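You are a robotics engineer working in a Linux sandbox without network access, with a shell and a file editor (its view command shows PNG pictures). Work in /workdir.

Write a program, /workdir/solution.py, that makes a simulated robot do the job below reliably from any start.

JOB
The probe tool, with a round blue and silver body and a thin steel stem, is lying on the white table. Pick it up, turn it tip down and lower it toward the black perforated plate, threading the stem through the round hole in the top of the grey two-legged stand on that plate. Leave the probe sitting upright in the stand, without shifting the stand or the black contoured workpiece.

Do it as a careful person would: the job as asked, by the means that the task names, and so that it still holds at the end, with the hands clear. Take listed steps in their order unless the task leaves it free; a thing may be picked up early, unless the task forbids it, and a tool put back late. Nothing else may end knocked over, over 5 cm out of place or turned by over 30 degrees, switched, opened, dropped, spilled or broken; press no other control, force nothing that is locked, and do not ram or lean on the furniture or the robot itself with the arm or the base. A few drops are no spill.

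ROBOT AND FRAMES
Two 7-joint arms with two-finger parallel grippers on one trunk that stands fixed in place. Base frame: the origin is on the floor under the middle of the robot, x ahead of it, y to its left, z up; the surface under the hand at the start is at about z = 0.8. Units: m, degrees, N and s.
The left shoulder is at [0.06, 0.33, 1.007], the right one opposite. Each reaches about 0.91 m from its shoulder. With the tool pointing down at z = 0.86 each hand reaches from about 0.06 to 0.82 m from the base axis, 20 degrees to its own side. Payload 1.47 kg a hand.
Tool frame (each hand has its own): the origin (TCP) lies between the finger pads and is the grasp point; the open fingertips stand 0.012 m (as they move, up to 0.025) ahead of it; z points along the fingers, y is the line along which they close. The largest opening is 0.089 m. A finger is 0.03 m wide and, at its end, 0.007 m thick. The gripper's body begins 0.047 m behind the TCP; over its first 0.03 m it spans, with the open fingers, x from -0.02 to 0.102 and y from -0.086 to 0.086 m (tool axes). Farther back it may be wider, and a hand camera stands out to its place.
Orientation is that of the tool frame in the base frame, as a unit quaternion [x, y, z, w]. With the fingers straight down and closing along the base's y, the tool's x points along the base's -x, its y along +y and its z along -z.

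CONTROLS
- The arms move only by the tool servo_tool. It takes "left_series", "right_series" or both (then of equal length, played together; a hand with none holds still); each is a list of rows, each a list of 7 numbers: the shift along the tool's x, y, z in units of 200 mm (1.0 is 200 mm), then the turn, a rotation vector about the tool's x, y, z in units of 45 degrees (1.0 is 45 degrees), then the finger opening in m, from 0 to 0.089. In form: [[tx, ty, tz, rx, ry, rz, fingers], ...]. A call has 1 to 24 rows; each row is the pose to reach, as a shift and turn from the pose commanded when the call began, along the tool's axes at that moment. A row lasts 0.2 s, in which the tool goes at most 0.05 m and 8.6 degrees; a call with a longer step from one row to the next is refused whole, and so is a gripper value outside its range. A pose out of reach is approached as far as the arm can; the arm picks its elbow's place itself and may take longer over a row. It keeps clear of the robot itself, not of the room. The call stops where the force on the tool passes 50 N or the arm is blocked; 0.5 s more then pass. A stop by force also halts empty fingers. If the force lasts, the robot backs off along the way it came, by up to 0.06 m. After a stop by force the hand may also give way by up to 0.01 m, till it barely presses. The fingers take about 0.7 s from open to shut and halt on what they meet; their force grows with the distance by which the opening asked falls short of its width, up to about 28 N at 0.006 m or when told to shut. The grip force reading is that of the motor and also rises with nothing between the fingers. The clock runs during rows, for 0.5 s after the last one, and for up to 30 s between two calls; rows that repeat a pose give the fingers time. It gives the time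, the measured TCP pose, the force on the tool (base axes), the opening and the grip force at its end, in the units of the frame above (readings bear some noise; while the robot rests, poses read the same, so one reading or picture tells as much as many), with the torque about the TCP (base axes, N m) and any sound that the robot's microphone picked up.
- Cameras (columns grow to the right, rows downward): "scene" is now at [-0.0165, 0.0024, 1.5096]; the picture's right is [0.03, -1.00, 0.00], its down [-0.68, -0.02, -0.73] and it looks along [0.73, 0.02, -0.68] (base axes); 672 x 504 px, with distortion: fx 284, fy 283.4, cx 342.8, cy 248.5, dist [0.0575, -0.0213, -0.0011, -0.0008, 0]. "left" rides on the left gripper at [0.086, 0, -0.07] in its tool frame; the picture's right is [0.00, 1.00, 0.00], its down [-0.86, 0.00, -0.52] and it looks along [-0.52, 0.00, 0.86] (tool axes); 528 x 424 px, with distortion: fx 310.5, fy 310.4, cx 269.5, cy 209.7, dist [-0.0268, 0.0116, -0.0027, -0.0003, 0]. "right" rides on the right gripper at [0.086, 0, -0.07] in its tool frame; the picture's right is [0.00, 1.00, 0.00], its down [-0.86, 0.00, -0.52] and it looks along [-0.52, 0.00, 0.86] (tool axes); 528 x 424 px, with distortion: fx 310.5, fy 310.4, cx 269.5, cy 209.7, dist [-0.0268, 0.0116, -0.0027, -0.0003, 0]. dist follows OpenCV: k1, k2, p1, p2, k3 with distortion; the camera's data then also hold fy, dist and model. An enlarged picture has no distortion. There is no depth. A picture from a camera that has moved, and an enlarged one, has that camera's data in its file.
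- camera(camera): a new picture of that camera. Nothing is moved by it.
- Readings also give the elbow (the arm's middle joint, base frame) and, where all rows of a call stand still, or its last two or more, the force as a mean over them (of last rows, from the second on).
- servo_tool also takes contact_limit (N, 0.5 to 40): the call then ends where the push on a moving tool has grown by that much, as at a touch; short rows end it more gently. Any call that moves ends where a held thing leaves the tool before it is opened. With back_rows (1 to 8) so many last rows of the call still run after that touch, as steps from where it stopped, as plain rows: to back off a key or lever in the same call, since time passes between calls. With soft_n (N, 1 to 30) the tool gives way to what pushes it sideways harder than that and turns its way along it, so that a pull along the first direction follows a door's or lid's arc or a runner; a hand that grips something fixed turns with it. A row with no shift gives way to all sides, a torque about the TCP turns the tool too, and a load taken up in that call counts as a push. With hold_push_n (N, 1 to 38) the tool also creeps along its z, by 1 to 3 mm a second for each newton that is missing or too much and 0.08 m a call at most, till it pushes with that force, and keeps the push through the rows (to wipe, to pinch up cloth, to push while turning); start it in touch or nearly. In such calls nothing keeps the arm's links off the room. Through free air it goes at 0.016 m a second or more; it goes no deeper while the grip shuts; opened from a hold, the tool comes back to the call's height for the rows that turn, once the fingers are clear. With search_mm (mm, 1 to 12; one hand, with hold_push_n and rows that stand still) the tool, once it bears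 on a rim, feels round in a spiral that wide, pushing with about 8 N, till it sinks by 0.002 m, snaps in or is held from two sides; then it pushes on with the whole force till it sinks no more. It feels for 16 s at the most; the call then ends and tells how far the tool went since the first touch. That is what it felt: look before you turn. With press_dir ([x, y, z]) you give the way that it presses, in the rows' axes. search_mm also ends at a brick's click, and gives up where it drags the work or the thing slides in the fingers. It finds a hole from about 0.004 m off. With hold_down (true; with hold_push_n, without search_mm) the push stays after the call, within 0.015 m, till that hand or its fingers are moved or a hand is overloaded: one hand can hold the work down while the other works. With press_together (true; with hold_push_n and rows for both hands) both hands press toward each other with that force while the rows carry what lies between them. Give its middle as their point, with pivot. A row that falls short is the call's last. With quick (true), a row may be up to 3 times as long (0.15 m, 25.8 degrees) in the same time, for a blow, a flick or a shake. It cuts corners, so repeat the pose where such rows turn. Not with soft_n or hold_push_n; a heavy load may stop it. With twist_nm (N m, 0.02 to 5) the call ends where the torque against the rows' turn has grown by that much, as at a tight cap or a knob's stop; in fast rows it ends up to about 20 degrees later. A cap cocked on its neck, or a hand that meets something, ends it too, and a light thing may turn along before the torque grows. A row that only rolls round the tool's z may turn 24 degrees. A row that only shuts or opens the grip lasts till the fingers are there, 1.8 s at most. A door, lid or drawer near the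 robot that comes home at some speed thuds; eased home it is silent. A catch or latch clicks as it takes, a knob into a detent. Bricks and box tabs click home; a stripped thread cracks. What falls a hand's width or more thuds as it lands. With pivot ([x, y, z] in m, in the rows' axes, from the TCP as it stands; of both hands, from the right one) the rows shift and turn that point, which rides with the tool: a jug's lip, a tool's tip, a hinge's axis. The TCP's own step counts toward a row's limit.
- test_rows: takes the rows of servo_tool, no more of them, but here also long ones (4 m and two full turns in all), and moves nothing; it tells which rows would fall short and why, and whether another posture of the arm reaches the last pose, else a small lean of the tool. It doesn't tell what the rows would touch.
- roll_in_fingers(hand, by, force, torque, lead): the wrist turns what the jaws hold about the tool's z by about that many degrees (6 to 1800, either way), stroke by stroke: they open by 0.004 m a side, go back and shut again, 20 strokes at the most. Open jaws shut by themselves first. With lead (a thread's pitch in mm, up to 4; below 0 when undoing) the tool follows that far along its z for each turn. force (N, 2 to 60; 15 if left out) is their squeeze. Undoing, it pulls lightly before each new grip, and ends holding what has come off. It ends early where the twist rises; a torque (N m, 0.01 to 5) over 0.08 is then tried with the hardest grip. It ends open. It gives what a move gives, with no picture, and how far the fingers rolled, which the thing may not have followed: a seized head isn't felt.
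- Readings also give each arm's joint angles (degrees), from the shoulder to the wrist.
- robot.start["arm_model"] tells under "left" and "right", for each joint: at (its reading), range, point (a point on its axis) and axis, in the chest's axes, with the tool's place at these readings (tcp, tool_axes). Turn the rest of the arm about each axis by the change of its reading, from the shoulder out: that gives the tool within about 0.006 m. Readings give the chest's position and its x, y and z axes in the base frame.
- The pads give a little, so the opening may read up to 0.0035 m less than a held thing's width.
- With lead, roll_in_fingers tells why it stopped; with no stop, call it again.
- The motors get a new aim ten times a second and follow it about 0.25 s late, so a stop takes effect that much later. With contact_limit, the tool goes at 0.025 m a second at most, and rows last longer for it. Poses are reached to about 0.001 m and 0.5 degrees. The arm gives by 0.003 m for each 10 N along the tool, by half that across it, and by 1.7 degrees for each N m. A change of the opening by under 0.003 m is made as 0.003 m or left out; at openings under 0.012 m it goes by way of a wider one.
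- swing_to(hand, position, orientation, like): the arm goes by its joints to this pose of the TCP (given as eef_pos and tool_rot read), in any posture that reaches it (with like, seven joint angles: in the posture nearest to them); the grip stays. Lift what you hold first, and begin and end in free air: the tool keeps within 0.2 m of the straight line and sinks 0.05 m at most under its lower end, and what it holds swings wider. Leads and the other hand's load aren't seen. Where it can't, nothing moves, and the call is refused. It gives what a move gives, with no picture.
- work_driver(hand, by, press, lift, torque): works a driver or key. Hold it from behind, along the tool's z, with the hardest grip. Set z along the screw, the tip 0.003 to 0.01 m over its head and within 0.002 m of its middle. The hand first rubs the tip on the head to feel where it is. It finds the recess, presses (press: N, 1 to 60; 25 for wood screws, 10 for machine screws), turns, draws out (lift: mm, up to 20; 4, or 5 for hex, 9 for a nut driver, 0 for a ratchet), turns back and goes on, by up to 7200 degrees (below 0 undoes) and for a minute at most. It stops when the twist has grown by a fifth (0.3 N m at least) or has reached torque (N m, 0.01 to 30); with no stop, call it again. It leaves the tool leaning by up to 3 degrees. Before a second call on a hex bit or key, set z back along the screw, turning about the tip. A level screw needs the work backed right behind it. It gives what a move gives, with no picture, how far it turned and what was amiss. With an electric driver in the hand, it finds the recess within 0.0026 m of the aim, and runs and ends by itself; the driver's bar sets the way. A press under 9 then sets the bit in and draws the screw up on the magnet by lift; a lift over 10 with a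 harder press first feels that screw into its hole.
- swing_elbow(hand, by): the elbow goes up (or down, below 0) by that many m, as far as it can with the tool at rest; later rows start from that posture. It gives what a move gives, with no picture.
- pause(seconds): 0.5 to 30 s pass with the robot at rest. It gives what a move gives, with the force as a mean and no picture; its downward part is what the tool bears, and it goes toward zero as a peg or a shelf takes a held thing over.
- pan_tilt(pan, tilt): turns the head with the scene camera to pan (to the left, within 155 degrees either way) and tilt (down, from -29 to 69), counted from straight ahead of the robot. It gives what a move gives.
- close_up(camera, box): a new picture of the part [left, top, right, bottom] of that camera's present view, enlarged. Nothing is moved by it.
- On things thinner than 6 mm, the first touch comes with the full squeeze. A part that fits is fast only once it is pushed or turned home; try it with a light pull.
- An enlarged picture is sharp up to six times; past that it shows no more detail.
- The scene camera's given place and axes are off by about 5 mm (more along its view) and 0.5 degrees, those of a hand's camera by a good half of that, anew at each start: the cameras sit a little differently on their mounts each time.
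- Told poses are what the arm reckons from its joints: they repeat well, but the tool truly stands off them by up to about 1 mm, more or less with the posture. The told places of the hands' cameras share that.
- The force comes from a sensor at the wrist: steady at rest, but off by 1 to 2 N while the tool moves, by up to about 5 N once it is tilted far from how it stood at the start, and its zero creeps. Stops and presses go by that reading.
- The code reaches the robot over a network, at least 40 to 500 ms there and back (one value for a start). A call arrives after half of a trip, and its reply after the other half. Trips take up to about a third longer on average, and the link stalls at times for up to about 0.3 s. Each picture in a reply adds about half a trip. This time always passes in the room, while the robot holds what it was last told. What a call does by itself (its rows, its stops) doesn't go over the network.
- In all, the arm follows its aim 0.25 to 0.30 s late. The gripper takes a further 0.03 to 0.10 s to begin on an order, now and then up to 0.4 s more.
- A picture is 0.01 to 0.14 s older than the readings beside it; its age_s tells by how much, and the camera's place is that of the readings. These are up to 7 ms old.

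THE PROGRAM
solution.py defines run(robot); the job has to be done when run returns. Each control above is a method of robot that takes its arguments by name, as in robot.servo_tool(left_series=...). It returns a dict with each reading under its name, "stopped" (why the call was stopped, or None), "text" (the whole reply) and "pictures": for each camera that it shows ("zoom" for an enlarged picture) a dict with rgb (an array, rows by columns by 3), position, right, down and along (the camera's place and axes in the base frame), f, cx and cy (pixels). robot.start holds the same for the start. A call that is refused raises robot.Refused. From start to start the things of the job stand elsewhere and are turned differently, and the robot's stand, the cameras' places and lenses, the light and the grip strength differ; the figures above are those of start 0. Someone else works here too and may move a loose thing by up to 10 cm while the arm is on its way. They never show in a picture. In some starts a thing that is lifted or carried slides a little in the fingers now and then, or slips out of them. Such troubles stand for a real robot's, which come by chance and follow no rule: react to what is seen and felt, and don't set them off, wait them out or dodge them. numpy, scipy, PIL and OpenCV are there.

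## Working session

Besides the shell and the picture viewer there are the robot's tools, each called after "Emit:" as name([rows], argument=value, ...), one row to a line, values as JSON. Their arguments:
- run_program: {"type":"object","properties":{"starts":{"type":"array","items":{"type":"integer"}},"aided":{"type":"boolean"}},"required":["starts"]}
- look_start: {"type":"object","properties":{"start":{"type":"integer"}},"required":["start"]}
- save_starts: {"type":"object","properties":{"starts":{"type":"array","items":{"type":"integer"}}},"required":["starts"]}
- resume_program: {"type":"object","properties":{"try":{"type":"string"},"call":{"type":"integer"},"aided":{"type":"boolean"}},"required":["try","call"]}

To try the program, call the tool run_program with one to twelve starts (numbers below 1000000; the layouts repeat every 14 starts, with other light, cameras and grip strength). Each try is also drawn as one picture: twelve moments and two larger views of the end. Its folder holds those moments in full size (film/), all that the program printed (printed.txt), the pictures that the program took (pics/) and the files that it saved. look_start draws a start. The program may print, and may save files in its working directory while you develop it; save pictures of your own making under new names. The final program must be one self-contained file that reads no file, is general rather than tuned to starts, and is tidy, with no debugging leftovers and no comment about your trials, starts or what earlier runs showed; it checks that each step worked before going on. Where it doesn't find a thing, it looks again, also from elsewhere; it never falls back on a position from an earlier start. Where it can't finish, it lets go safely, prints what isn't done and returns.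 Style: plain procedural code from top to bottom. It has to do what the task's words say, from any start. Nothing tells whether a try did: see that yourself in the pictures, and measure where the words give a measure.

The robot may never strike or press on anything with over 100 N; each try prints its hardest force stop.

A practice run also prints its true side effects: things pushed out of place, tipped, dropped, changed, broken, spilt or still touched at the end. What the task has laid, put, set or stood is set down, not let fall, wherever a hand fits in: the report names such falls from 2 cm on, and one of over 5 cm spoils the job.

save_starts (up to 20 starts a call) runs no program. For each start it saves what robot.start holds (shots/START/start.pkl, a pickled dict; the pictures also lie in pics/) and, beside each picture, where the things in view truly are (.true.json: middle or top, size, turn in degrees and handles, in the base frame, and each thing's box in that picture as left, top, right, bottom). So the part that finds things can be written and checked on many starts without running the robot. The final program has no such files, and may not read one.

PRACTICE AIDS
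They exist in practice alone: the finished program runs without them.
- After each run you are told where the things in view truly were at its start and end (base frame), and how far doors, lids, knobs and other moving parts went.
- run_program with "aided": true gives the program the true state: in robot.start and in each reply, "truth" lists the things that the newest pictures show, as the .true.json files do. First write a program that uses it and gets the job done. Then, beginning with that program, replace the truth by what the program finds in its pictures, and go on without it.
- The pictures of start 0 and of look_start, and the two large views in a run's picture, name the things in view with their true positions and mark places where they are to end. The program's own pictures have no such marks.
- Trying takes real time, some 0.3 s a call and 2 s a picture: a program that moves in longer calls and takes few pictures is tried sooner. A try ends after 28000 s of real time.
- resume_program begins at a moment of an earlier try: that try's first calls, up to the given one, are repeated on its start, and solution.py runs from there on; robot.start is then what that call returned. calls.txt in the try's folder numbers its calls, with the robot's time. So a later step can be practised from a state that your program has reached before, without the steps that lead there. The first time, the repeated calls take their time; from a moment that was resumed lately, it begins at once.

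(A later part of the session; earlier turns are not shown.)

View /tmp/m.png

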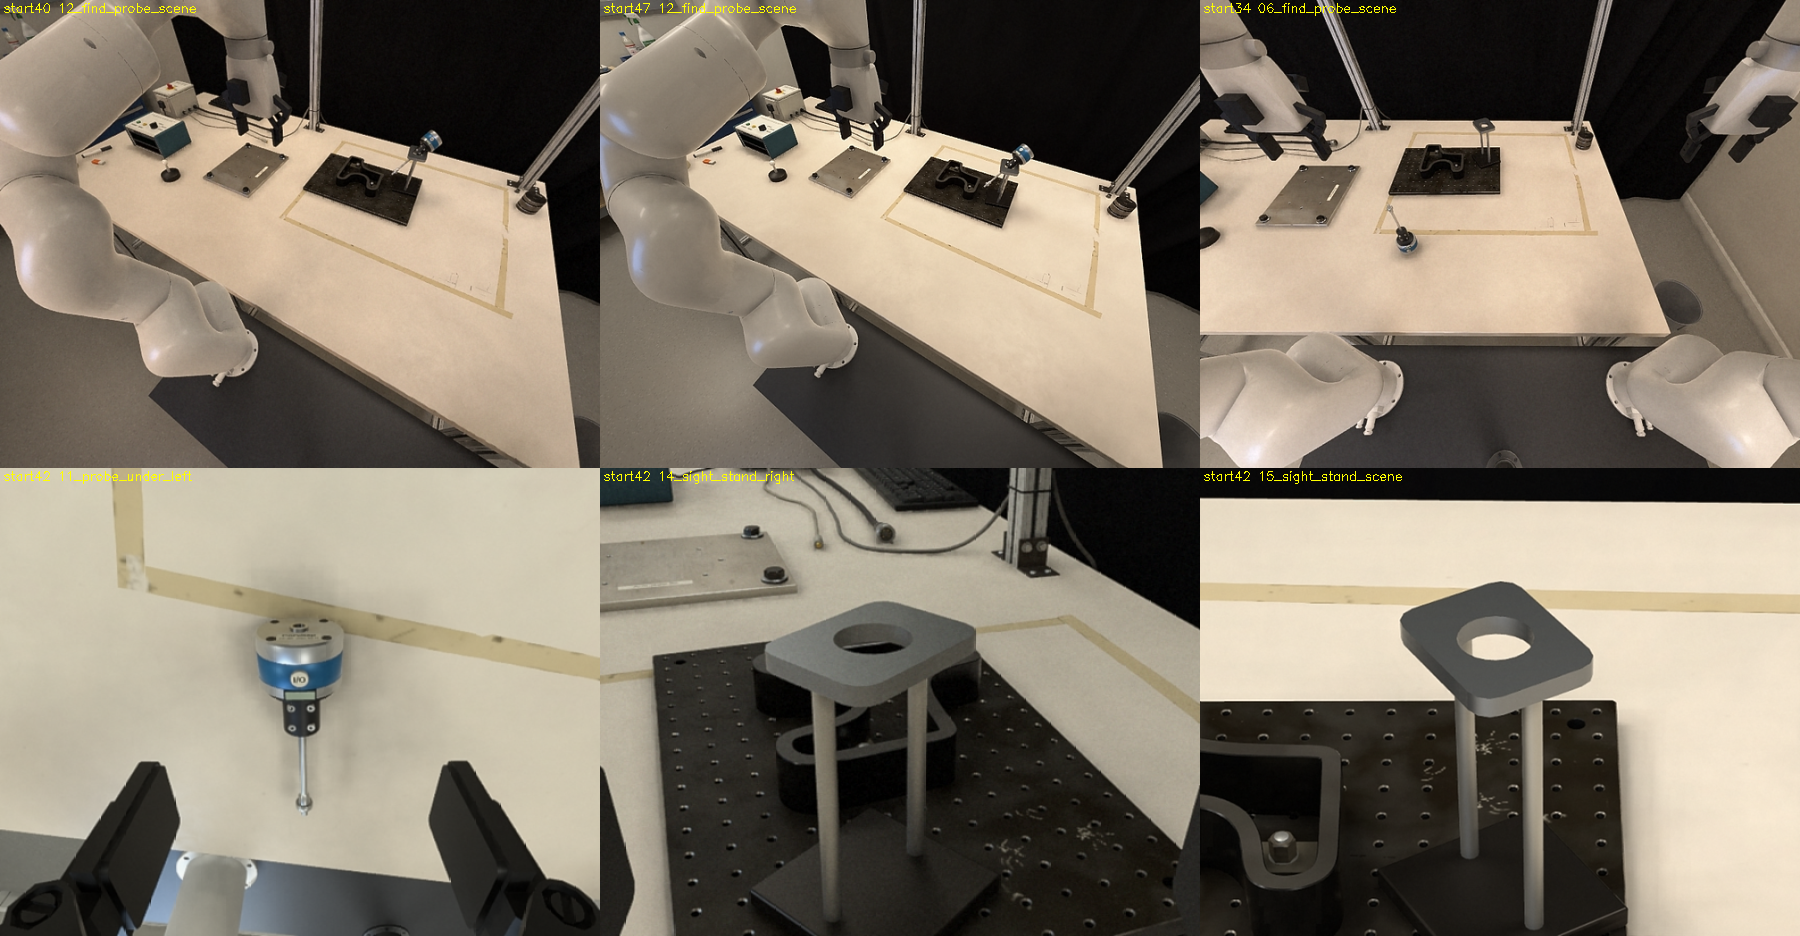

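```bash
cd /workdir; wc -l dev/main.py; cat dev/main.py
```

```text
746 dev/main.py
"""Picks up the probe tool and seats it, tip down, in the two-legged stand.

One hand (the holder) carries the probe while the camera of the other (the watcher) looks at the stand.
Things are found by fitting their outlines to the edges in enlarged pictures. Lengths are in metres.
"""
import cv2
import numpy as np
from numpy.lib.stride_tricks import sliding_window_view
from scipy.ndimage import map_coordinates
from scipy.optimize import least_squares
from scipy.spatial.transform import Rotation

BASE = np.eye(3)
UP = BASE[2]
TABLE = 0.8
SIDE = {"left": 1, "right": -1}
OTHER = {"left": "right", "right": "left"}
OPEN, SHUT = 0.089, 0.0
GENTLY = {"stride": 0.005, "contact_limit": 4}
GRID = 0.0014  # step of the coarse search in pictures

# The stand. Its origin is the middle of the hole on the top face; x runs from leg to leg.
STAND_HEIGHT = 0.18
TOP_HALF, TOP_CORNER, TOP_THICK = np.array([0.044, 0.034]), 0.012, 0.01
HOLE_RADIUS = 0.01885
LEG_AT, LEG_RADIUS, LEG_END = 0.034, 0.005, -0.15

# The probe. Its origin is the middle of the blue band; z runs along the stem, away from the tip.
BODY_RADIUS, BAND_HALF, TIP = 0.032, 0.0101, 0.1765
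PROBE_DRUMS = [(-0.0185, 0.022, BODY_RADIUS), (-0.025, -0.02, 0.0269), (-0.0644, -0.025, 0.0154),
               (-0.145, -0.0644, 0.0035), (-0.158, -0.148, 0.0055), (-0.1638, -0.158, 0.0086),
               (-0.176, -0.1642, 0.0035)]  # lower end, upper end, radius
PROBE_RINGS = [(0.0237, 0.0306), (BAND_HALF, BODY_RADIUS), (-BAND_HALF, BODY_RADIUS), (-0.0644, 0.0154),
               (-0.1641, 0.0085), (-0.1762, 0.003)]  # height, radius

# Heights of the probe's origin over the hole: tip just clear, collar just clear, and at rest.
ABOVE, THREADED, SEATED = TIP + 0.014, 0.08, 0.0269

# Boxes (tool frame, mirrored in y) round a hand that holds the probe; they hide what lies behind them.
HAND_BOXES = [((-0.017, 0.03, -0.05), (0.017, 0.052, 0.027)), ((-0.019, 0.03, -0.1), (0.019, 0.088, -0.012)),
              ((-0.03, 0.0, -0.25), (0.03, 0.05, -0.04))]

# Joint angles (degrees, the same for both arms) with the elbow high and the wrist far from its limits.
PARK_POSTURE = [30, -25, -25, 95, -10, 105, 0]
WATCH_POSTURE = [20, 45, -30, 85, 120, 90, -120]

LEAN = np.radians(6)  # the probe's top leans back so far while it is high, which spares reach

latest = {}  # the newest readings
cameras = {}  # each camera's data; those of the hands in their tool frames
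held = {}  # the hand on the probe, the probe's origin and axis in its tool frame, and the way it came


class Trouble(Exception):
    """A step did not work."""


# ---- Geometry

def unit(v):
    return np.asarray(v, float) / np.linalg.norm(v)


def frame(z, x):
    """Axes (as columns) with the given z, and x as near to the given one as it can be."""
    z = unit(z)
    x = unit(x - np.dot(x, z) * z)
    return np.column_stack([x, np.cross(z, x), z])


def turn(rotvec):
    return Rotation.from_rotvec(rotvec).as_matrix()


def heading(angle):
    return np.array([np.cos(angle), np.sin(angle), 0.0])


def angle_between(a, b):
    return np.degrees(np.arccos(np.clip(np.dot(a, b), -1, 1)))


def camera_axes(pic):
    return np.column_stack([pic["right"], pic["down"], pic["along"]])


def project(pic, points):
    """Pixels of base frame points, without lens distortion, as in an enlarged picture."""
    c = (points - pic["position"]) @ camera_axes(pic)
    return pic["f"] * c[..., :2] / np.maximum(c[..., 2:], 0.01) + [pic["cx"], pic["cy"]]


def onto_plane(pic, pixel, point, normal):
    ray = camera_axes(pic) @ [(pixel[0] - pic["cx"]) / pic["f"], (pixel[1] - pic["cy"]) / pic["f"], 1.0]
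    return pic["position"] + ray * np.dot(point - pic["position"], normal) / np.dot(ray, normal)


def in_picture(pic, pixels):
    return np.all((pixels > 2) & (pixels < np.array(pic["rgb"].shape[1::-1]) - 3), axis=-1)


# ---- Shapes: edges are rows of point and tangent, solids tell which points lie inside

def segment(a, b, spacing):
    count = max(1, round(np.linalg.norm(b - a) / spacing))
    share = (np.arange(count)[:, None] + 0.5) / count
    return np.hstack([a + share * (b - a), np.tile(unit(b - a), (count, 1))])


def ring(height, radius, spacing):
    angle = np.linspace(0, 2 * np.pi, max(10, round(2 * np.pi * radius / spacing)), endpoint=False)
    c, s, zero = np.cos(angle), np.sin(angle), 0 * angle
    return np.column_stack([radius * c, radius * s, zero + height, -s, c, zero])


def flanks(x, low, high, radius, eye, spacing):
    """The two outline edges of an upright cylinder at (x, 0), as seen from eye."""
    facing = np.arctan2(eye[1], eye[0] - x)
    spread = np.arccos(radius / max(np.hypot(eye[0] - x, eye[1]), radius))
    feet = [[x, 0, 0] + radius * heading(facing + side * spread) for side in (-1, 1)]
    return np.vstack([segment(foot + low * UP, foot + high * UP, spacing) for foot in feet])


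def probe_edges(eye, spacing):
    return np.vstack([flanks(0.0, low, high, radius, eye, spacing) for low, high, radius in PROBE_DRUMS]
                     + [ring(height, radius, 1.5 * spacing) for height, radius in PROBE_RINGS])


def probe_solid(p):
    out, z = np.hypot(p[..., 0], p[..., 1]) + 0.0004, p[..., 2]
    return np.any([(z > low + 0.0002) & (z < high) & (out < radius) for low, high, radius in PROBE_DRUMS], axis=0)


def stand_edges(eye, spacing):
    corners = [np.append((TOP_HALF - TOP_CORNER) * signs, 0) + TOP_CORNER * heading(np.radians(90 * k + angle))
               for k, signs in enumerate([(1, 1), (-1, 1), (-1, -1), (1, -1)]) for angle in (0, 30, 60, 90)]
    top = np.vstack([segment(corners[k - 1], corners[k], spacing) for k in range(len(corners))]
                    + [ring(0.0, HOLE_RADIUS, 0.6 * spacing)])
    legs = [flanks(x, LEG_END, -TOP_THICK, LEG_RADIUS, eye, 2 * spacing) for x in (-LEG_AT, LEG_AT)]
    return np.vstack([top, top - [0, 0, TOP_THICK, 0, 0, 0]] + legs)


def stand_solid(p):
    x, y, z = np.abs(p[..., 0]), np.abs(p[..., 1]), p[..., 2]
    beyond = np.hypot(np.maximum(x - TOP_HALF[0] + TOP_CORNER, 0), np.maximum(y - TOP_HALF[1] + TOP_CORNER, 0))
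    top = (np.abs(z + TOP_THICK / 2) < TOP_THICK / 2 - 0.0001) & (beyond < TOP_CORNER - 0.0005)
    legs = (z < -TOP_THICK) & (np.hypot(x - LEG_AT, y) < LEG_RADIUS - 0.0004)
    return top & (np.hypot(x, y) > HOLE_RADIUS + 0.0003) | legs


def hand_solid(p):
    p = np.stack([p[..., 0], np.abs(p[..., 1]), p[..., 2]], axis=-1)
    return np.any([np.all((p >= low) & (p <= high), axis=-1) for low, high in HAND_BOXES], axis=0)


def probe_at(p, R, leeway):
    """leeway is how far a fit may shift (m) and turn (rad) the thing along and about its own axes."""
    return {"edges": probe_edges, "solid": probe_solid, "p": p, "R": R, "leeway": np.array(leeway)}


def stand_at(x, y, angle):
    return {"edges": stand_edges, "solid": stand_solid, "p": np.array([x, y, TABLE + STAND_HEIGHT]),
            "R": turn(angle * UP), "leeway": np.array([0.03, 0.03, 0.002, 1e-4, 1e-4, 0.5])}


# ---- Fitting shapes to pictures

def visible_edges(pic, thing, others, spacing):
    """Points and tangents (base frame) of the edges that neither the thing itself nor the others hide."""
    edges = thing["edges"]((pic["position"] - thing["p"]) @ thing["R"], spacing)
    points, tangents = edges[:, :3] @ thing["R"].T + thing["p"], edges[:, 3:] @ thing["R"].T
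    rays = pic["position"] - points
    rays /= np.linalg.norm(rays, axis=1, keepdims=True)
    path = points[:, None] + rays[:, None] * (np.linspace(0.04, 0.4, 44) ** 2)[:, None]
    hidden = np.any([body["solid"]((path - body["p"]) @ body["R"]) for body in [thing, *others]], axis=(0, 2))
    return points[~hidden], tangents[~hidden]


def edge_pixels(pic, points, tangents):
    """Pixels of edge points, and the edges' normals there."""
    pixels = project(pic, points)
    along = project(pic, points + 1e-4 * tangents) - pixels
    along /= np.linalg.norm(along, axis=1, keepdims=True) + 1e-12
    return pixels, np.column_stack([-along[:, 1], along[:, 0]])


def slopes(pic, shrink):
    """Each colour's gradients to the right and downward, and the light level to weigh them against."""
    rgb = cv2.resize(pic["rgb"].astype(np.float32), None, fx=1 / shrink, fy=1 / shrink, interpolation=cv2.INTER_AREA)
    rgb = cv2.GaussianBlur(rgb, (0, 0), 0.6)
    level = 2 * np.sqrt((cv2.GaussianBlur(rgb.mean(axis=2), (0, 0), 2) + 8) * max(np.percentile(rgb, 90), 60))
    return cv2.Sobel(rgb, -1, 1, 0, scale=1 / 8), cv2.Sobel(rgb, -1, 0, 1, scale=1 / 8), level.astype(np.float32)


def edge_maps(pic, shrink, margin):
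    """For twelve directions, how clear an edge the shrunken picture has at each pixel."""
    gx, gy, level = slopes(pic, shrink)
    maps = []
    for angle in np.arange(12) * np.pi / 12:
        across = np.linalg.norm(gx * np.cos(angle) + gy * np.sin(angle), axis=2)
        along = np.linalg.norm(gy * np.cos(angle) - gx * np.sin(angle), axis=2)
        clear = np.maximum(across - 1.5 * along, 0) / level
        clear = cv2.GaussianBlur(clear / (clear + 0.04), (0, 0), 0.9).astype(np.float32)
        maps.append(np.pad(clear - 0.6 * cv2.blur(clear, (15, 15)), margin))
    return np.array(maps)


def votes(pic, guesses, others, shifts):
    """How well the edges of each guess, after each of the shifts, agree with the picture."""
    depth = max(0.1, np.median([np.dot(guess["p"] - pic["position"], pic["along"]) for guess in guesses]))
    shrink = max(1.0, GRID * pic["f"] / depth)
    half = int(np.ceil(np.abs(shifts @ camera_axes(pic)[:, :2]).max() * pic["f"] / depth / shrink)) + 1
    windows = sliding_window_view(edge_maps(pic, shrink, 2 * half), (2 * half + 1, 2 * half + 1), axis=(1, 2))
    scores = []
    for guess in guesses:
        pixels, normals = edge_pixels(pic, *visible_edges(pic, guess, others, 0.005))
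        cells = np.round((pixels + 0.5) / shrink - 0.5).astype(int) + half
        inside = np.all((cells >= 0) & (cells < windows.shape[2:0:-1]), axis=1)
        bins = np.round(np.arctan2(normals[:, 1], normals[:, 0]) * 12 / np.pi).astype(int) % 12
        total = windows[bins[inside], cells[inside, 1], cells[inside, 0]].sum(axis=0)
        moves = (project(pic, guess["p"] + shifts) - project(pic, guess["p"])) / shrink
        scores.append(map_coordinates(total, moves[:, ::-1].T + half, order=1))
    return np.array(scores)


def match(pic, gradients, points, tangents, window):
    """For each edge point: its pixel, its normal, the way to the picture's edge, and that edge's clearness."""
    pixels, normals = edge_pixels(pic, points, tangents)
    steps = np.arange(-np.ceil(2 * window) - 1, np.ceil(2 * window) + 2) / 2
    spots = (pixels[:, None] + steps[:, None] * normals[:, None]).astype(np.float32)
    gx, gy, level = (cv2.remap(g, spots[..., 0], spots[..., 1], cv2.INTER_CUBIC) for g in gradients)
    nx, ny = normals[:, 0, None, None], normals[:, 1, None, None]
    across, along = np.linalg.norm(gx * nx + gy * ny, axis=2), np.linalg.norm(gy * nx - gx * ny, axis=2)
    before, here, after = across[:, :-2], across[:, 1:-1], across[:, 2:]
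    clear = (here - 1.5 * along[:, 1:-1]) / np.maximum(level[:, 1:-1], 1) - 0.004
    clear = np.maximum(clear, 0) * ((here > before) & (here >= after))
    clear = clear / (clear + 0.025)
    best = np.arange(len(pixels)), np.argmax(clear * np.exp(-(steps[1:-1] / window) ** 2), axis=1)
    bend = np.minimum(before[best] - 2 * here[best] + after[best], -1e-9)
    way = steps[1:-1][best[1]] + 0.25 * np.clip((before[best] - after[best]) / bend, -1, 1)
    return pixels, normals, way, clear[best] * in_picture(pic, pixels)


def adjusted(things, pics, changes):
    """The things and the pictures' cameras, each shifted and turned by its row of changes."""
    bodies = [dict(thing, p=thing["p"] + thing["R"] @ change[:3], R=thing["R"] @ turn(change[3:]))
              for thing, change in zip(things, changes)]
    views = []
    for pic, change in zip(pics, changes[len(things):]):
        right, down, along = (turn(change[3:]) @ camera_axes(pic)).T
        views.append(dict(pic, position=pic["position"] + change[:3], right=right, down=down, along=along))
    return bodies, views


def misfit(x, scales, things, pics, pairs):
    bodies, views = adjusted(things, pics, x.reshape(-1, 6) * scales)
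    return np.concatenate([x] + [
        weights * np.sum((project(views[j], own @ bodies[i]["R"].T + bodies[i]["p"]) - goals) * normals, axis=1)
        for i, j, own, goals, normals, weights in pairs])


def fit(pics, things, screens=()):
    """Fits the things to all pictures at once, letting each camera sit a little off its told place.

    Gives the things anew, each with "views" (the pictures with their cameras set right), "hits" (how many
    of its edge points they show) and "seen" (the share of them).
    """
    gradients = [slopes(pic, 1.0) for pic in pics]
    scales = np.array([thing["leeway"] for thing in things] + [[0.002] * 3 + [0.004] * 3] * len(pics))
    x = np.zeros(scales.size)
    bodies, views = things, pics
    for width in (0.003, 0.003, 0.002, 0.0015, 0.001, 0.0007, 0.0007):
        pairs, hits, expected = [], np.zeros(len(things)), np.zeros(len(things))
        for i, j in np.ndindex(len(things), len(pics)):
            body, view = bodies[i], views[j]
            points, tangents = visible_edges(view, body, [*bodies[:i], *bodies[i + 1:], *screens], 0.002)
            if len(points) == 0:
                continue
            window = np.clip(width * view["f"] / np.linalg.norm(body["p"] - view["position"]), 1.5, 20)
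            pixels, normals, way, clear = match(view, gradients[j], points, tangents, window)
            weights = 2 * clear / window / np.sqrt(1 + (2.5 * way / window) ** 2)
            pairs.append((i, j, (points - body["p"]) @ body["R"], pixels + way[:, None] * normals, normals, weights))
            hits[i] += np.sum((clear > 0.25) & (np.abs(way) < 0.6 * window))
            expected[i] += max(np.sum(in_picture(view, pixels)), 0.7 * len(points))
        x = least_squares(misfit, x, args=(scales, things, pics, pairs), max_nfev=3).x
        bodies, views = adjusted(things, pics, x.reshape(-1, 6) * scales)
    return [dict(body, views=views, hits=hits[i], seen=hits[i] / max(expected[i], 60)) for i, body in enumerate(bodies)]


def best_fit(pics, guesses, others, axes, reach, least):
    """Shifts the guesses by up to reach along the axes and fits the best; None if too few edges show."""
    if not guesses:
        return None
    steps = np.meshgrid(*[GRID * np.arange(-round(far / GRID), round(far / GRID) + 1) for far in reach])
    shifts = np.reshape(steps, (3, -1)).T @ axes.T
    scores = sum(votes(pic, guesses, others, shifts) for pic in pics)
    starts = [dict(guesses[k], p=guesses[k]["p"] + shifts[np.argmax(scores[k])])
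              for k in np.argsort(-scores.max(axis=1))[:3]]
    fits = [fit(pics, [start], others)[0] for start in starts]
    return max((thing for thing in fits if thing["seen"] >= least), key=lambda thing: thing["hits"], default=None)
< truncated lines 303-403 >
...(share - begin) * rotvec / (np.pi / 4)), grip]
                for share in shares[first + 1:first + 25]]
        latest.update(robot.servo_tool(**{hand + "_series": np.array(rows).tolist()}, **options))
        if latest["stopped"]:
            break
    return latest["stopped"]


def go(robot, hand, p, R, grip, **options):
    """A move that has to arrive. It goes on after a touch that leaves no force, since the reading wavers."""
    before = np.array(latest[hand + "_contact_force"])
    for _ in range(3):
        stopped = glide(robot, hand, p, R, grip, **options)
        if not stopped or "contact_limit" not in options:
            break
        if np.linalg.norm(latest[hand + "_contact_force"] - before) > 1.5:
            break
    if grip == SHUT and not holding(hand):
        raise Trouble("the probe is not in the fingers")
    if stopped:
        raise Trouble(f"the {hand} hand was {stopped}")
    at = tool(hand)
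    if np.linalg.norm(at["p"] - p) > 0.005 or Rotation.from_matrix(at["R"].T @ R).magnitude() > 0.035:
        raise Trouble(f"the {hand} hand does not reach {np.round(p, 3)}")


def point_down(robot, hand, p, x, grip):
    """Goes to p with the fingers down and the tool's x along x, rolling the way that the wrist allows."""
    R, start = frame(-UP, x), tool(hand)["R"]
    rotvec = Rotation.from_matrix(start.T @ R).as_rotvec()
    wrist = latest[hand + "_joint angles"][6] - SIDE[hand] * np.degrees(rotvec[2])
    if abs(wrist) > 175:
        rotvec = rotvec - 2 * np.pi * unit(rotvec)
    go(robot, hand, p, R, grip, rotvec=rotvec)


def swing(robot, hand, p, R, posture):
    """Goes through free air by the joints, so that the arm ends near a posture with room to move."""
    latest.update(robot.swing_to(hand=hand, position=p.tolist(), like=posture,
                                 orientation=Rotation.from_matrix(R).as_quat().tolist()))
    if latest["stopped"]:
        raise Trouble(f"the {hand} hand was {latest['stopped']}")


def park(robot, hand):
    """Takes the empty hand back, up and aside, fingers down, out of the head camera's view."""
    at = tool(hand)
    if at["p"][2] < 1.14:
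        glide(robot, hand, np.append(at["p"][:2] - 0.12 * at["R"][:2, 2], 1.15), at["R"], OPEN)
    swing(robot, hand, np.array([0.38, 0.4 * SIDE[hand], 1.22]), frame(-UP, BASE[0]), PARK_POSTURE)


def note_cameras(start):
    for hand in SIDE:
        pic, at = start["pictures"][hand], tool(hand)
        cameras[hand] = dict(pic, position=(pic["position"] - at["p"]) @ at["R"],
                             **{axis: pic[axis] @ at["R"] for axis in ("right", "down", "along")})


def turn_head(robot, pan, tilt):
    latest.update(robot.pan_tilt(pan=pan, tilt=tilt))
    cameras["scene"] = robot.camera(camera="scene")["pictures"]["scene"]


def whole_view(robot, camera):
    """All that the camera sees, without distortion."""
    height, width = cameras[camera]["rgb"].shape[:2]
    return robot.close_up(camera=camera, box=[0, 0, width, height])["pictures"]["zoom"]


def look(robot, camera, points, margin):
    """An enlarged picture that takes in the points and a margin round them."""
    data, points = cameras[camera], np.array(points)
    if camera in SIDE:
        at = tool(camera)
        points = (points - at["p"]) @ at["R"]
    pixels, limits = project(data, points), np.array(data["rgb"].shape[1::-1])
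    border = margin * data["f"] / np.linalg.norm(points.mean(axis=0) - data["position"])
    size = limits * min(1.0, np.max((np.ptp(pixels, axis=0) + 2 * border) / limits))
    corner = np.clip((pixels.min(axis=0) + pixels.max(axis=0) - size) / 2, 0, limits - size)
    return robot.close_up(camera=camera, box=[int(value) for value in (*corner, *(corner + size))])["pictures"]["zoom"]


def look_again(robot, watcher, stand, points):
    """New pictures from the watcher and the head, whose cameras stand as the stand's last fit found them."""
    return [dict(look(robot, camera, points, 0.025), **{key: view[key] for key in ("position", "right", "down", "along")})
            for camera, view in zip((watcher, "scene"), stand["views"])]


def watch(robot, watcher, stand, angle):
    """Aims the watcher's camera at the hole, from angle (degrees) outside its shoulder's line."""
    along = unit(heading(bearing(watcher, stand["p"]) + SIDE[OTHER[watcher]] * np.radians(angle)) - 0.45 * UP)
    R = frame(along, UP) @ frame(cameras[watcher]["along"], -cameras[watcher]["down"]).T
    swing(robot, watcher, stand["p"] - 0.35 * along - R @ cameras[watcher]["position"], R, WATCH_POSTURE)


# ---- The steps of the job

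def find_stand(robot):
    for pan in (0, 25, -25):
        turn_head(robot, pan, 42)
        stand = stand_anywhere(look(robot, "scene", [0.82 * heading(np.radians(pan)) + 0.9 * UP], 0.3))
        if stand:
            return stand
    raise Trouble("the stand is not in sight")


def find_probe(robot):
    for pan, tilt in ((0, 52), (30, 48), (-30, 48)):
        turn_head(robot, pan, tilt)
        for spot in blue_spots(whole_view(robot, "scene")):
            probe = lying_probe(look(robot, "scene", [spot], 0.21), spot)
            if probe:
                return probe
    for hand in SIDE:
        probe = probe_under(robot, hand)
        if probe:
            return probe
    raise Trouble("the probe is not in sight")


def probe_under(robot, hand):
    pic = whole_view(robot, hand)
    for spot in blue_spots(pic):
        probe = lying_probe(pic, spot)
        if probe:
            return probe
    return None


def sight_stand(robot, watcher, angle):
    """Brings the stand before the cameras of the watcher and the head, and sets the two right by it."""
    for _ in range(3):
        stand = find_stand(robot)
        watch(robot, watcher, stand, angle)
        ends = [stand["p"] + 0.06 * UP, stand["p"] + LEG_END * UP]
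        finds = [stand_near([look(robot, camera, ends, 0.025)], stand) for camera in (watcher, "scene")]
        if all(finds) and np.linalg.norm(finds[0]["p"] - finds[1]["p"]) < 0.035:
            views = [dict(find["views"][0], position=find["views"][0]["position"] + finds[0]["p"] - find["p"])
                     for find in finds]
            return fit(views, finds[:1])[0]
        park(robot, watcher)
    raise Trouble("the stand does not show clearly")


def pick_up(robot, holder, probe):
    """Grips the lying probe by its body, with the stem on the side away from the camera, and lifts it."""
    height = 0.17
    for _ in range(6):
        point_down(robot, holder, probe["p"] + height * UP, probe["R"][:, 2], OPEN)
        before, probe = probe, probe_under(robot, holder)
        if probe is None:
            raise Trouble("the probe is not where it was seen")
        still = np.linalg.norm(probe["p"] - before["p"]) < 0.025 and np.dot(probe["R"][:, 2], before["R"][:, 2]) > 0.99
        if still and height < 0.1:
            break
        height = 0.07 if still else 0.17
    else:
        raise Trouble("the probe does not lie still")
    R = frame(-UP, probe["R"][:, 2])
    p = np.append(probe["p"][:2], max(probe["p"][2], TABLE + BODY_RADIUS))
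    held.update(hand=holder, p=np.zeros(3), axis=BASE[0], trail=[],
                bed=(p, R[:, 0], list(latest[holder + "_joint angles"])))
    go(robot, holder, p + 0.05 * UP, R, OPEN)
    go(robot, holder, p, R, OPEN, stride=0.005, contact_limit=8)
    go(robot, holder, p, R, SHUT)
    go(robot, holder, p + 0.1 * UP, R, SHUT)


def reach_direction(holder, stand):
    """The fingers' direction at the stand: a little inward of the shoulder's line, for the longest reach."""
    return heading(bearing(holder, stand["p"]) - SIDE[holder] * np.radians(12))


def carry_pose(holder, stand, height, lean=LEAN, back=0.0):
    """The tool's pose that sets the probe's origin height over the hole, or so far back from there."""
    ahead = reach_direction(holder, stand)
    axis = UP * np.cos(lean) - ahead * np.sin(lean)
    R = frame(axis, ahead) @ frame(held["axis"], UP).T
    return stand["p"] + height * axis - back * ahead - R @ held["p"], R


def carry(robot, holder, stand, height, lean=LEAN, back=0.0, **options):
    """Takes the probe there and notes the pose for the way back."""
    go(robot, holder, *carry_pose(holder, stand, height, lean, back), SHUT, **options)
    held["trail"].append(tool(holder))


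def turn_tip_down(robot, holder, stand):
    """Turns the lifted probe tip down, well short of the stand."""
    ahead, at = reach_direction(holder, stand), tool(holder)
    if angle_between(at["R"][:, 0], ahead) > 60:
        point_down(robot, holder, at["p"] * [1, 1, 0] + 1.05 * UP, ahead, SHUT)
    carry(robot, holder, stand, ABOVE - 0.03, back=0.28)


def measure(robot, holder, stand):
    """Finds stand and held probe in the same pictures, so that the cameras' own errors cancel out."""
    for _ in range(3):
        hand = tool(holder)
        probe = probe_at(hand["p"] + hand["R"] @ held["p"], frame(hand["R"] @ held["axis"], hand["R"][:, 1]), [])
        ends = [probe["p"] + 0.03 * UP, probe["p"] - TIP * probe["R"][:, 2], stand["p"] - 0.08 * UP]
        stand = stand_near(look_again(robot, OTHER[holder], stand, ends), stand, [hand, probe])
        if stand is None:
            raise Trouble("the stand is not where it was seen")
        probe = probe_in_hand(stand["views"], hand, stand)
        if probe:
            stand, probe = fit(stand["views"], [stand, probe], [hand])
            held.update(p=(probe["p"] - hand["p"]) @ hand["R"], axis=probe["R"][:, 2] @ hand["R"])
            return stand, probe
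        go(robot, holder, hand["p"] + 0.002 * UP, hand["R"], SHUT)
    raise Trouble("the held probe does not show clearly")


def thread(robot, holder, stand):
    """Brings the tip over the hole and passes the stem through it."""
    carry(robot, holder, stand, ABOVE, back=0.11)
    stand, _ = measure(robot, holder, stand)
    carry(robot, holder, stand, ABOVE, back=0.08)
    carry(robot, holder, stand, ABOVE, **GENTLY)
    stand, _ = measure(robot, holder, stand)
    carry(robot, holder, stand, ABOVE - 0.004)
    carry(robot, holder, stand, ABOVE - 0.05, **GENTLY)
    carry(robot, holder, stand, THREADED, lean=0, **GENTLY)
    return stand


def lower_until_touch(robot, holder, stand, height):
    """Goes down in short steps, each of which also takes out the sideways error of the last."""
    go(robot, holder, *carry_pose(holder, stand, height, lean=0), SHUT, stride=0.002)
    free = latest[holder + "_contact_force"][2]
    while height > SEATED - 0.003:
        height -= 0.006
        stopped = glide(robot, holder, *carry_pose(holder, stand, height, lean=0), SHUT, 0.0016, contact_limit=5)
        if not holding(holder):
            raise Trouble("the probe is not in the fingers")
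        if stopped or latest[holder + "_contact_force"][2] > free + 4:
            return


def is_seated(stand, probe):
    way = probe["p"] - stand["p"]
    return way[2] < SEATED + 0.005 and np.linalg.norm(way[:2]) < 0.006 and angle_between(probe["R"][:, 2], UP) < 4


def seat(robot, holder, stand):
    """Lowers the threaded probe until its body rests on the stand; the collar's screws barely pass the hole."""
    for _ in range(8):
        stand, probe = measure(robot, holder, stand)
        lower_until_touch(robot, holder, stand, probe["p"][2] - stand["p"][2])
        stand, probe = measure(robot, holder, stand)
        if is_seated(stand, probe):
            return stand
        at = tool(holder)
        go(robot, holder, at["p"] + 0.005 * UP, at["R"], SHUT, stride=0.002)
    raise Trouble("the probe does not go down into the hole")


def let_go(robot):
    """Opens the fingers and draws them straight back."""
    hand = held["hand"]
    at = tool(hand)
    glide(robot, hand, at["p"], at["R"], OPEN)
    if latest[hand + "_gripper_width"] < OPEN - 0.004:
        latest.update(robot.pause(seconds=1.0))
    held.clear()
    glide(robot, hand, at["p"] - 0.14 * at["R"][:, 2] + 0.01 * UP, at["R"], OPEN, stride=0.02)


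def put_back(robot, holder):
    """Takes the probe back along the way it came, and holds it level just over where it lay."""
    at = tool(holder)
    if held["trail"]:
        at["p"][2] = max(at["p"][2], held["trail"][-1]["p"][2])
        for pose in [at, *held["trail"][::-1]]:
            if glide(robot, holder, pose["p"] + 0.012 * UP, pose["R"], SHUT, stride=0.005, contact_limit=8):
                raise Trouble("the probe does not come away from the stand")
    p, axis, posture = held["bed"]
    R = frame(axis, -UP) @ frame(held["axis"], BASE[2]).T
    swing(robot, holder, p + 0.26 * UP, R, posture)
    go(robot, holder, p + 0.04 * UP - R @ held["p"], R, SHUT)


def set_down(robot):
    """After trouble: lowers the probe, if it is still held, until something bears it, and lets go."""
    holder = held["hand"]
    if holding(holder):
        try:
            put_back(robot, holder)
        except (Trouble, robot.Refused) as trouble:
            print(f"Cannot lay the probe back: {trouble}")
    if holding(holder):
        at = tool(holder)
        glide(robot, holder, at["p"] * [1, 1, 0] + (TABLE + 0.015) * UP, at["R"], SHUT, stride=0.003, contact_limit=6)
    let_go(robot)


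def look_into(robot, watcher, stand):
    """The probe in the stand, or None."""
    return probe_in_stand(look_again(robot, watcher, stand, [stand["p"] + 0.1 * UP, stand["p"] + LEG_END * UP]), stand)


def attempt(robot, angle):
    """One go at the whole job, from empty hands."""
    for hand in SIDE:
        park(robot, hand)
    stand = find_stand(robot)
    holder = "left" if stand["p"][1] >= 0 else "right"
    watcher = OTHER[holder]
    if probe_in_stand(stand["views"], stand):
        stand = sight_stand(robot, watcher, angle)
        probe = look_into(robot, watcher, stand)
        if probe and is_seated(stand, probe):
            return
        raise Trouble("aslant")
    else:
        pick_up(robot, holder, find_probe(robot))
        turn_tip_down(robot, holder, stand)
        stand = thread(robot, holder, sight_stand(robot, watcher, angle))
    stand = seat(robot, holder, stand)
    let_go(robot)
    park(robot, holder)
    probe = look_into(robot, watcher, stand)
    if not (probe and is_seated(stand, probe)):
        raise Trouble("the probe is not seen upright in the stand")


def run(robot):
    latest.update(robot.start)
    note_cameras(robot.start)
    for angle in (40, 47, 40, 33):
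        try:
            attempt(robot, angle)
            print("Done: the probe sits upright in the stand.")
            break
        except (Trouble, robot.Refused) as trouble:
            print(f"Trouble: {trouble}")
            if held:
                set_down(robot)
    else:
        print("Not done: the probe does not sit upright in the stand.")
    for hand in SIDE:
        try:
            park(robot, hand)
        except (Trouble, robot.Refused) as trouble:
            print(f"The {hand} hand is not parked: {trouble}")
```

```bash
cd /workdir/dev; cat build.sh buildf.sh hook.py fault.py sum.py sumf.py sel.py; ls ../runs | tail -30
```

```text
#!/bin/bash
cd /workdir && cat dev/main.py dev/hook.py > solution.py && python3 -c "import solution" && rm -rf __pycache__
#!/bin/bash
cd /workdir && cat dev/main.py dev/hook.py > solution.py && sed "s/FAULTLIST/$1/" dev/fault.py >> solution.py && python3 -c "import solution" && rm -rf __pycache__


# ==== development harness (not part of the final program)
import pickle, traceback, time as _time
_DATA, _LOG = [], []
np.set_printoptions(precision=1, suppress=True, linewidth=200)
_T = {}


def _log(*a):
    _LOG.append("%6.1f " % latest.get("time", 0) + " ".join(str(x) for x in a))


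def _truth():
    if "probe tool" not in _T or "probe roller" not in _T:
        return None
    c = np.array(_T["probe tool"]["centre"]); a = unit(c - np.array(_T["probe roller"]["centre"]))
    return np.array(_T["probe stand"]["centre"]) if "probe stand" in _T else None, c + 0.075 * a, a


class _Proxy:
    def __init__(self, robot):
        self.r = robot; self.start = robot.start; self.Refused = robot.Refused
        self.note(robot.start)

    def note(self, r):
        for t in r.get("truth") or []:
            _T[t["name"]] = t

    def __getattr__(self, name):
        f = getattr(self.r, name)
        def call(**k):
            r = f(**k)
            self.note(r)
            if name == "close_up":
                who = [fr.name for fr in traceback.extract_stack()[:-1] if fr.name not in ("look", "look_again", "whole_view", "wrapped", "<module>", "<listcomp>")][-1]
                S = {k2: v for k2, v in latest.items() if k2 not in ("pictures", "text", "arm_model", "truth")}
                S["truth"] = list(_T.values())
                _DATA.append(("%02d_%s_%s" % (len(_DATA), who, k["camera"]), r["pictures"]["zoom"], S))
                _log("  pic", _DATA[-1][0])
            elif name == "servo_tool" and (r["stopped"] or "contact_limit" in k):
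                h = "left" if "left_series" in k else "right"
                _log("  servo", h, np.array(r[h + "_eef_pos"]) * 1000, "F", np.array(r[h + "_contact_force"]), "M", np.round(np.array(r[h + "_moment"]) * 100), "w %.4f" % r[h + "_gripper_width"], (r["stopped"] or "")[:70])
            return r
        return call


def _wrap(name, show):
    f = globals()[name]
    def wrapped(*a, **k):
        try:
            out = f(*a, **k)
        except Exception as e:
            _log(name, "RAISED", repr(e)); raise
        try:
            _log(name, show(out, a))
        except Exception as e:
            _log(name, "show failed", repr(e))
        return out
    globals()[name] = wrapped


def _thing(t):
    return "None" if t is None else "%s seen %.2f ax %s" % (t["p"] * 1000, t.get("seen", -1), t["R"][:, 2] * 100)


def _measured(out, a):
    if out is None:
        return "None"
    s, p = out
    txt = "rel %s ax %s held %s %s seen %.2f %.2f" % ((p["p"] - s["p"]) * 1000, p["R"][:2, 2] * 100, held["p"] * 1000, held["axis"][1:] * 100, s["seen"], p["seen"])
    t = _truth()
    if t:
        txt += " | err %s axerr %s" % (((p["p"] - s["p"]) - (t[1] - [t[0][0], t[0][1], 0.98])) * 1000, (p["R"][:2, 2] - t[2][:2]) * 100)
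    return txt


for _n, _s in dict(find_stand=lambda o, a: _thing(o), find_probe=lambda o, a: _thing(o), probe_under=lambda o, a: _thing(o),
                   sight_stand=lambda o, a: _thing(o) + " elbows %s" % (np.array([latest["left_elbow"][2], latest["right_elbow"][2]]) * 1000), probe_in_stand=lambda o, a: _thing(o) + (" rel %s" % ((o["p"] - a[1]["p"]) * 1000) if o else ""), measure=_measured).items():
    if _n in globals():
        _wrap(_n, _s)
for _n in ("pick_up", "thread", "seat", "let_go", "lower_until_touch", "put_back", "take_hold", "attempt", "set_down", "park"):
    if _n in globals():
        _wrap(_n, lambda o, a: "done")
_run = run
print = lambda *a: _log("PRINT", *a)


def run(robot):
    try:
        _run(_Proxy(robot))
    except Exception as e:
        _log("CRASH", traceback.format_exc()); __import__("builtins").print("FAILED", repr(e)[:150])
    finally:
        open("log.txt", "w").write("\n".join(_LOG) + "\n")
        pickle.dump(_DATA, open("data.pkl", "wb"))


# ==== fault injection (practice only)
_FAULTS = FAULTLIST
_fault = {"todo": None}


def _drop(robot, hand):
    robot.servo_tool(**{hand + "_series": [[0, 0, 0, 0, 0, 0, 0.075]] * 4})
    latest.update(robot.servo_tool(**{hand + "_series": [[0, 0, 0, 0, 0, 0, 0.0]] * 4}))
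    raise Trouble("the probe is not in the fingers")


def _maybe(robot, where):
    f = _fault["todo"]
    if f and f[1] == where:
        _fault["todo"] = None
        _log("FAULT", f)
        if f[0] == "drop":
            _drop(robot, held["hand"])
        raise Trouble("injected")


_carry, _pick, _lower, _run2 = carry, pick_up, lower_until_touch, run


def carry(robot, *a, **k):
    _carry(robot, *a, **k)
    _maybe(robot, len(held["trail"]))


def pick_up(robot, *a):
    _pick(robot, *a)
    _maybe(robot, 0)


def lower_until_touch(robot, *a):
    _lower(robot, *a)
    _maybe(robot, 9)


def run(robot):
    key = int(round(abs(robot.start["left_eef_pos"][0] + robot.start["right_eef_pos"][2]) * 1e4))
    _fault["todo"] = _FAULTS[key % len(_FAULTS)]
    _run2(robot)
import sys,glob,re
for d in sorted(glob.glob('runs/%s_*'%sys.argv[1]),key=lambda d:int(d.split('start')[-1])):
    L=open(d+'/log.txt').read().split('\n')
    held=[re.search(r'held (\[.*?\]) (\[.*?\])',l).groups() for l in L if ' measure rel' in l]
    seen=[float(re.search(r'seen \S+ (\S+)',l).group(1)) for l in L if ' measure rel' in l]
    f=lambda h:re.sub(r'\s+',' ',h[0]+h[1])
    print(d.split('start')[-1],'touches',sum('lower_until_touch done' in l for l in L),'looks',sum('probe_under [' in l or 'probe_under None' in l for l in L),'minseen',min(seen,default=0),f(held[0]) if held else '',f(held[-1]) if held else '',[l[7:90] for l in L if 'RAISED' in l][:3])
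import sys,glob,re
for d in sorted(glob.glob('runs/%s_*'%sys.argv[1]),key=lambda d:int(d.split('start')[-1])):
    L=open(d+'/log.txt').read().split('\n')
    print('==',d.split('start')[-1])
    for l in L:
        if any(k in l for k in ('FAULT','PRINT','CRASH','probe_in_stand [','find_probe [','sight_stand [')+tuple(sys.argv[2:])): print('  ',re.sub(r'\s+',' ',l)[:150])
# sel.py out cols width run:idx,idx ...
import sys,pickle,cv2,numpy as np,glob
out=sys.argv[1]; cols=int(sys.argv[2]); W=int(sys.argv[3]); ims=[]
for a in sys.argv[4:]:
    d,ix=a.split(':'); D=pickle.load(open('runs/'+d+'/data.pkl','rb'))
    for k in ix.split(','):
        tag,p,S=D[int(k)]
        i=cv2.resize(p['rgb'][:,:,::-1],(W,int(W*0.78)),interpolation=cv2.INTER_AREA); cv2.putText(i,d.split('_')[-1]+' '+tag,(3,12),0,0.42,(0,255,255),1); ims.append(i)
H=ims[0].shape[0]
M=np.zeros(((len(ims)+cols-1)//cols*H,cols*W,3),np.uint8)
for k,i in enumerate(ims): M[k//cols*H:k//cols*H+H,k%cols*W:k%cols*W+W]=i
cv2.imwrite(out,M)
012_start33
012_start34
012_start35
012_start36
012_start37
013_start38
013_start39
013_start42
013_start43
013_start44
013_start45
013_start46
013_start47
013_start48
013_start49
013_start50
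013_start51
014_start40
014_start41
014_start42
014_start43
015_start40
016_start33
016_start34
016_start40
016_start41
016_start42
016_start43
016_start47
016_start51
```

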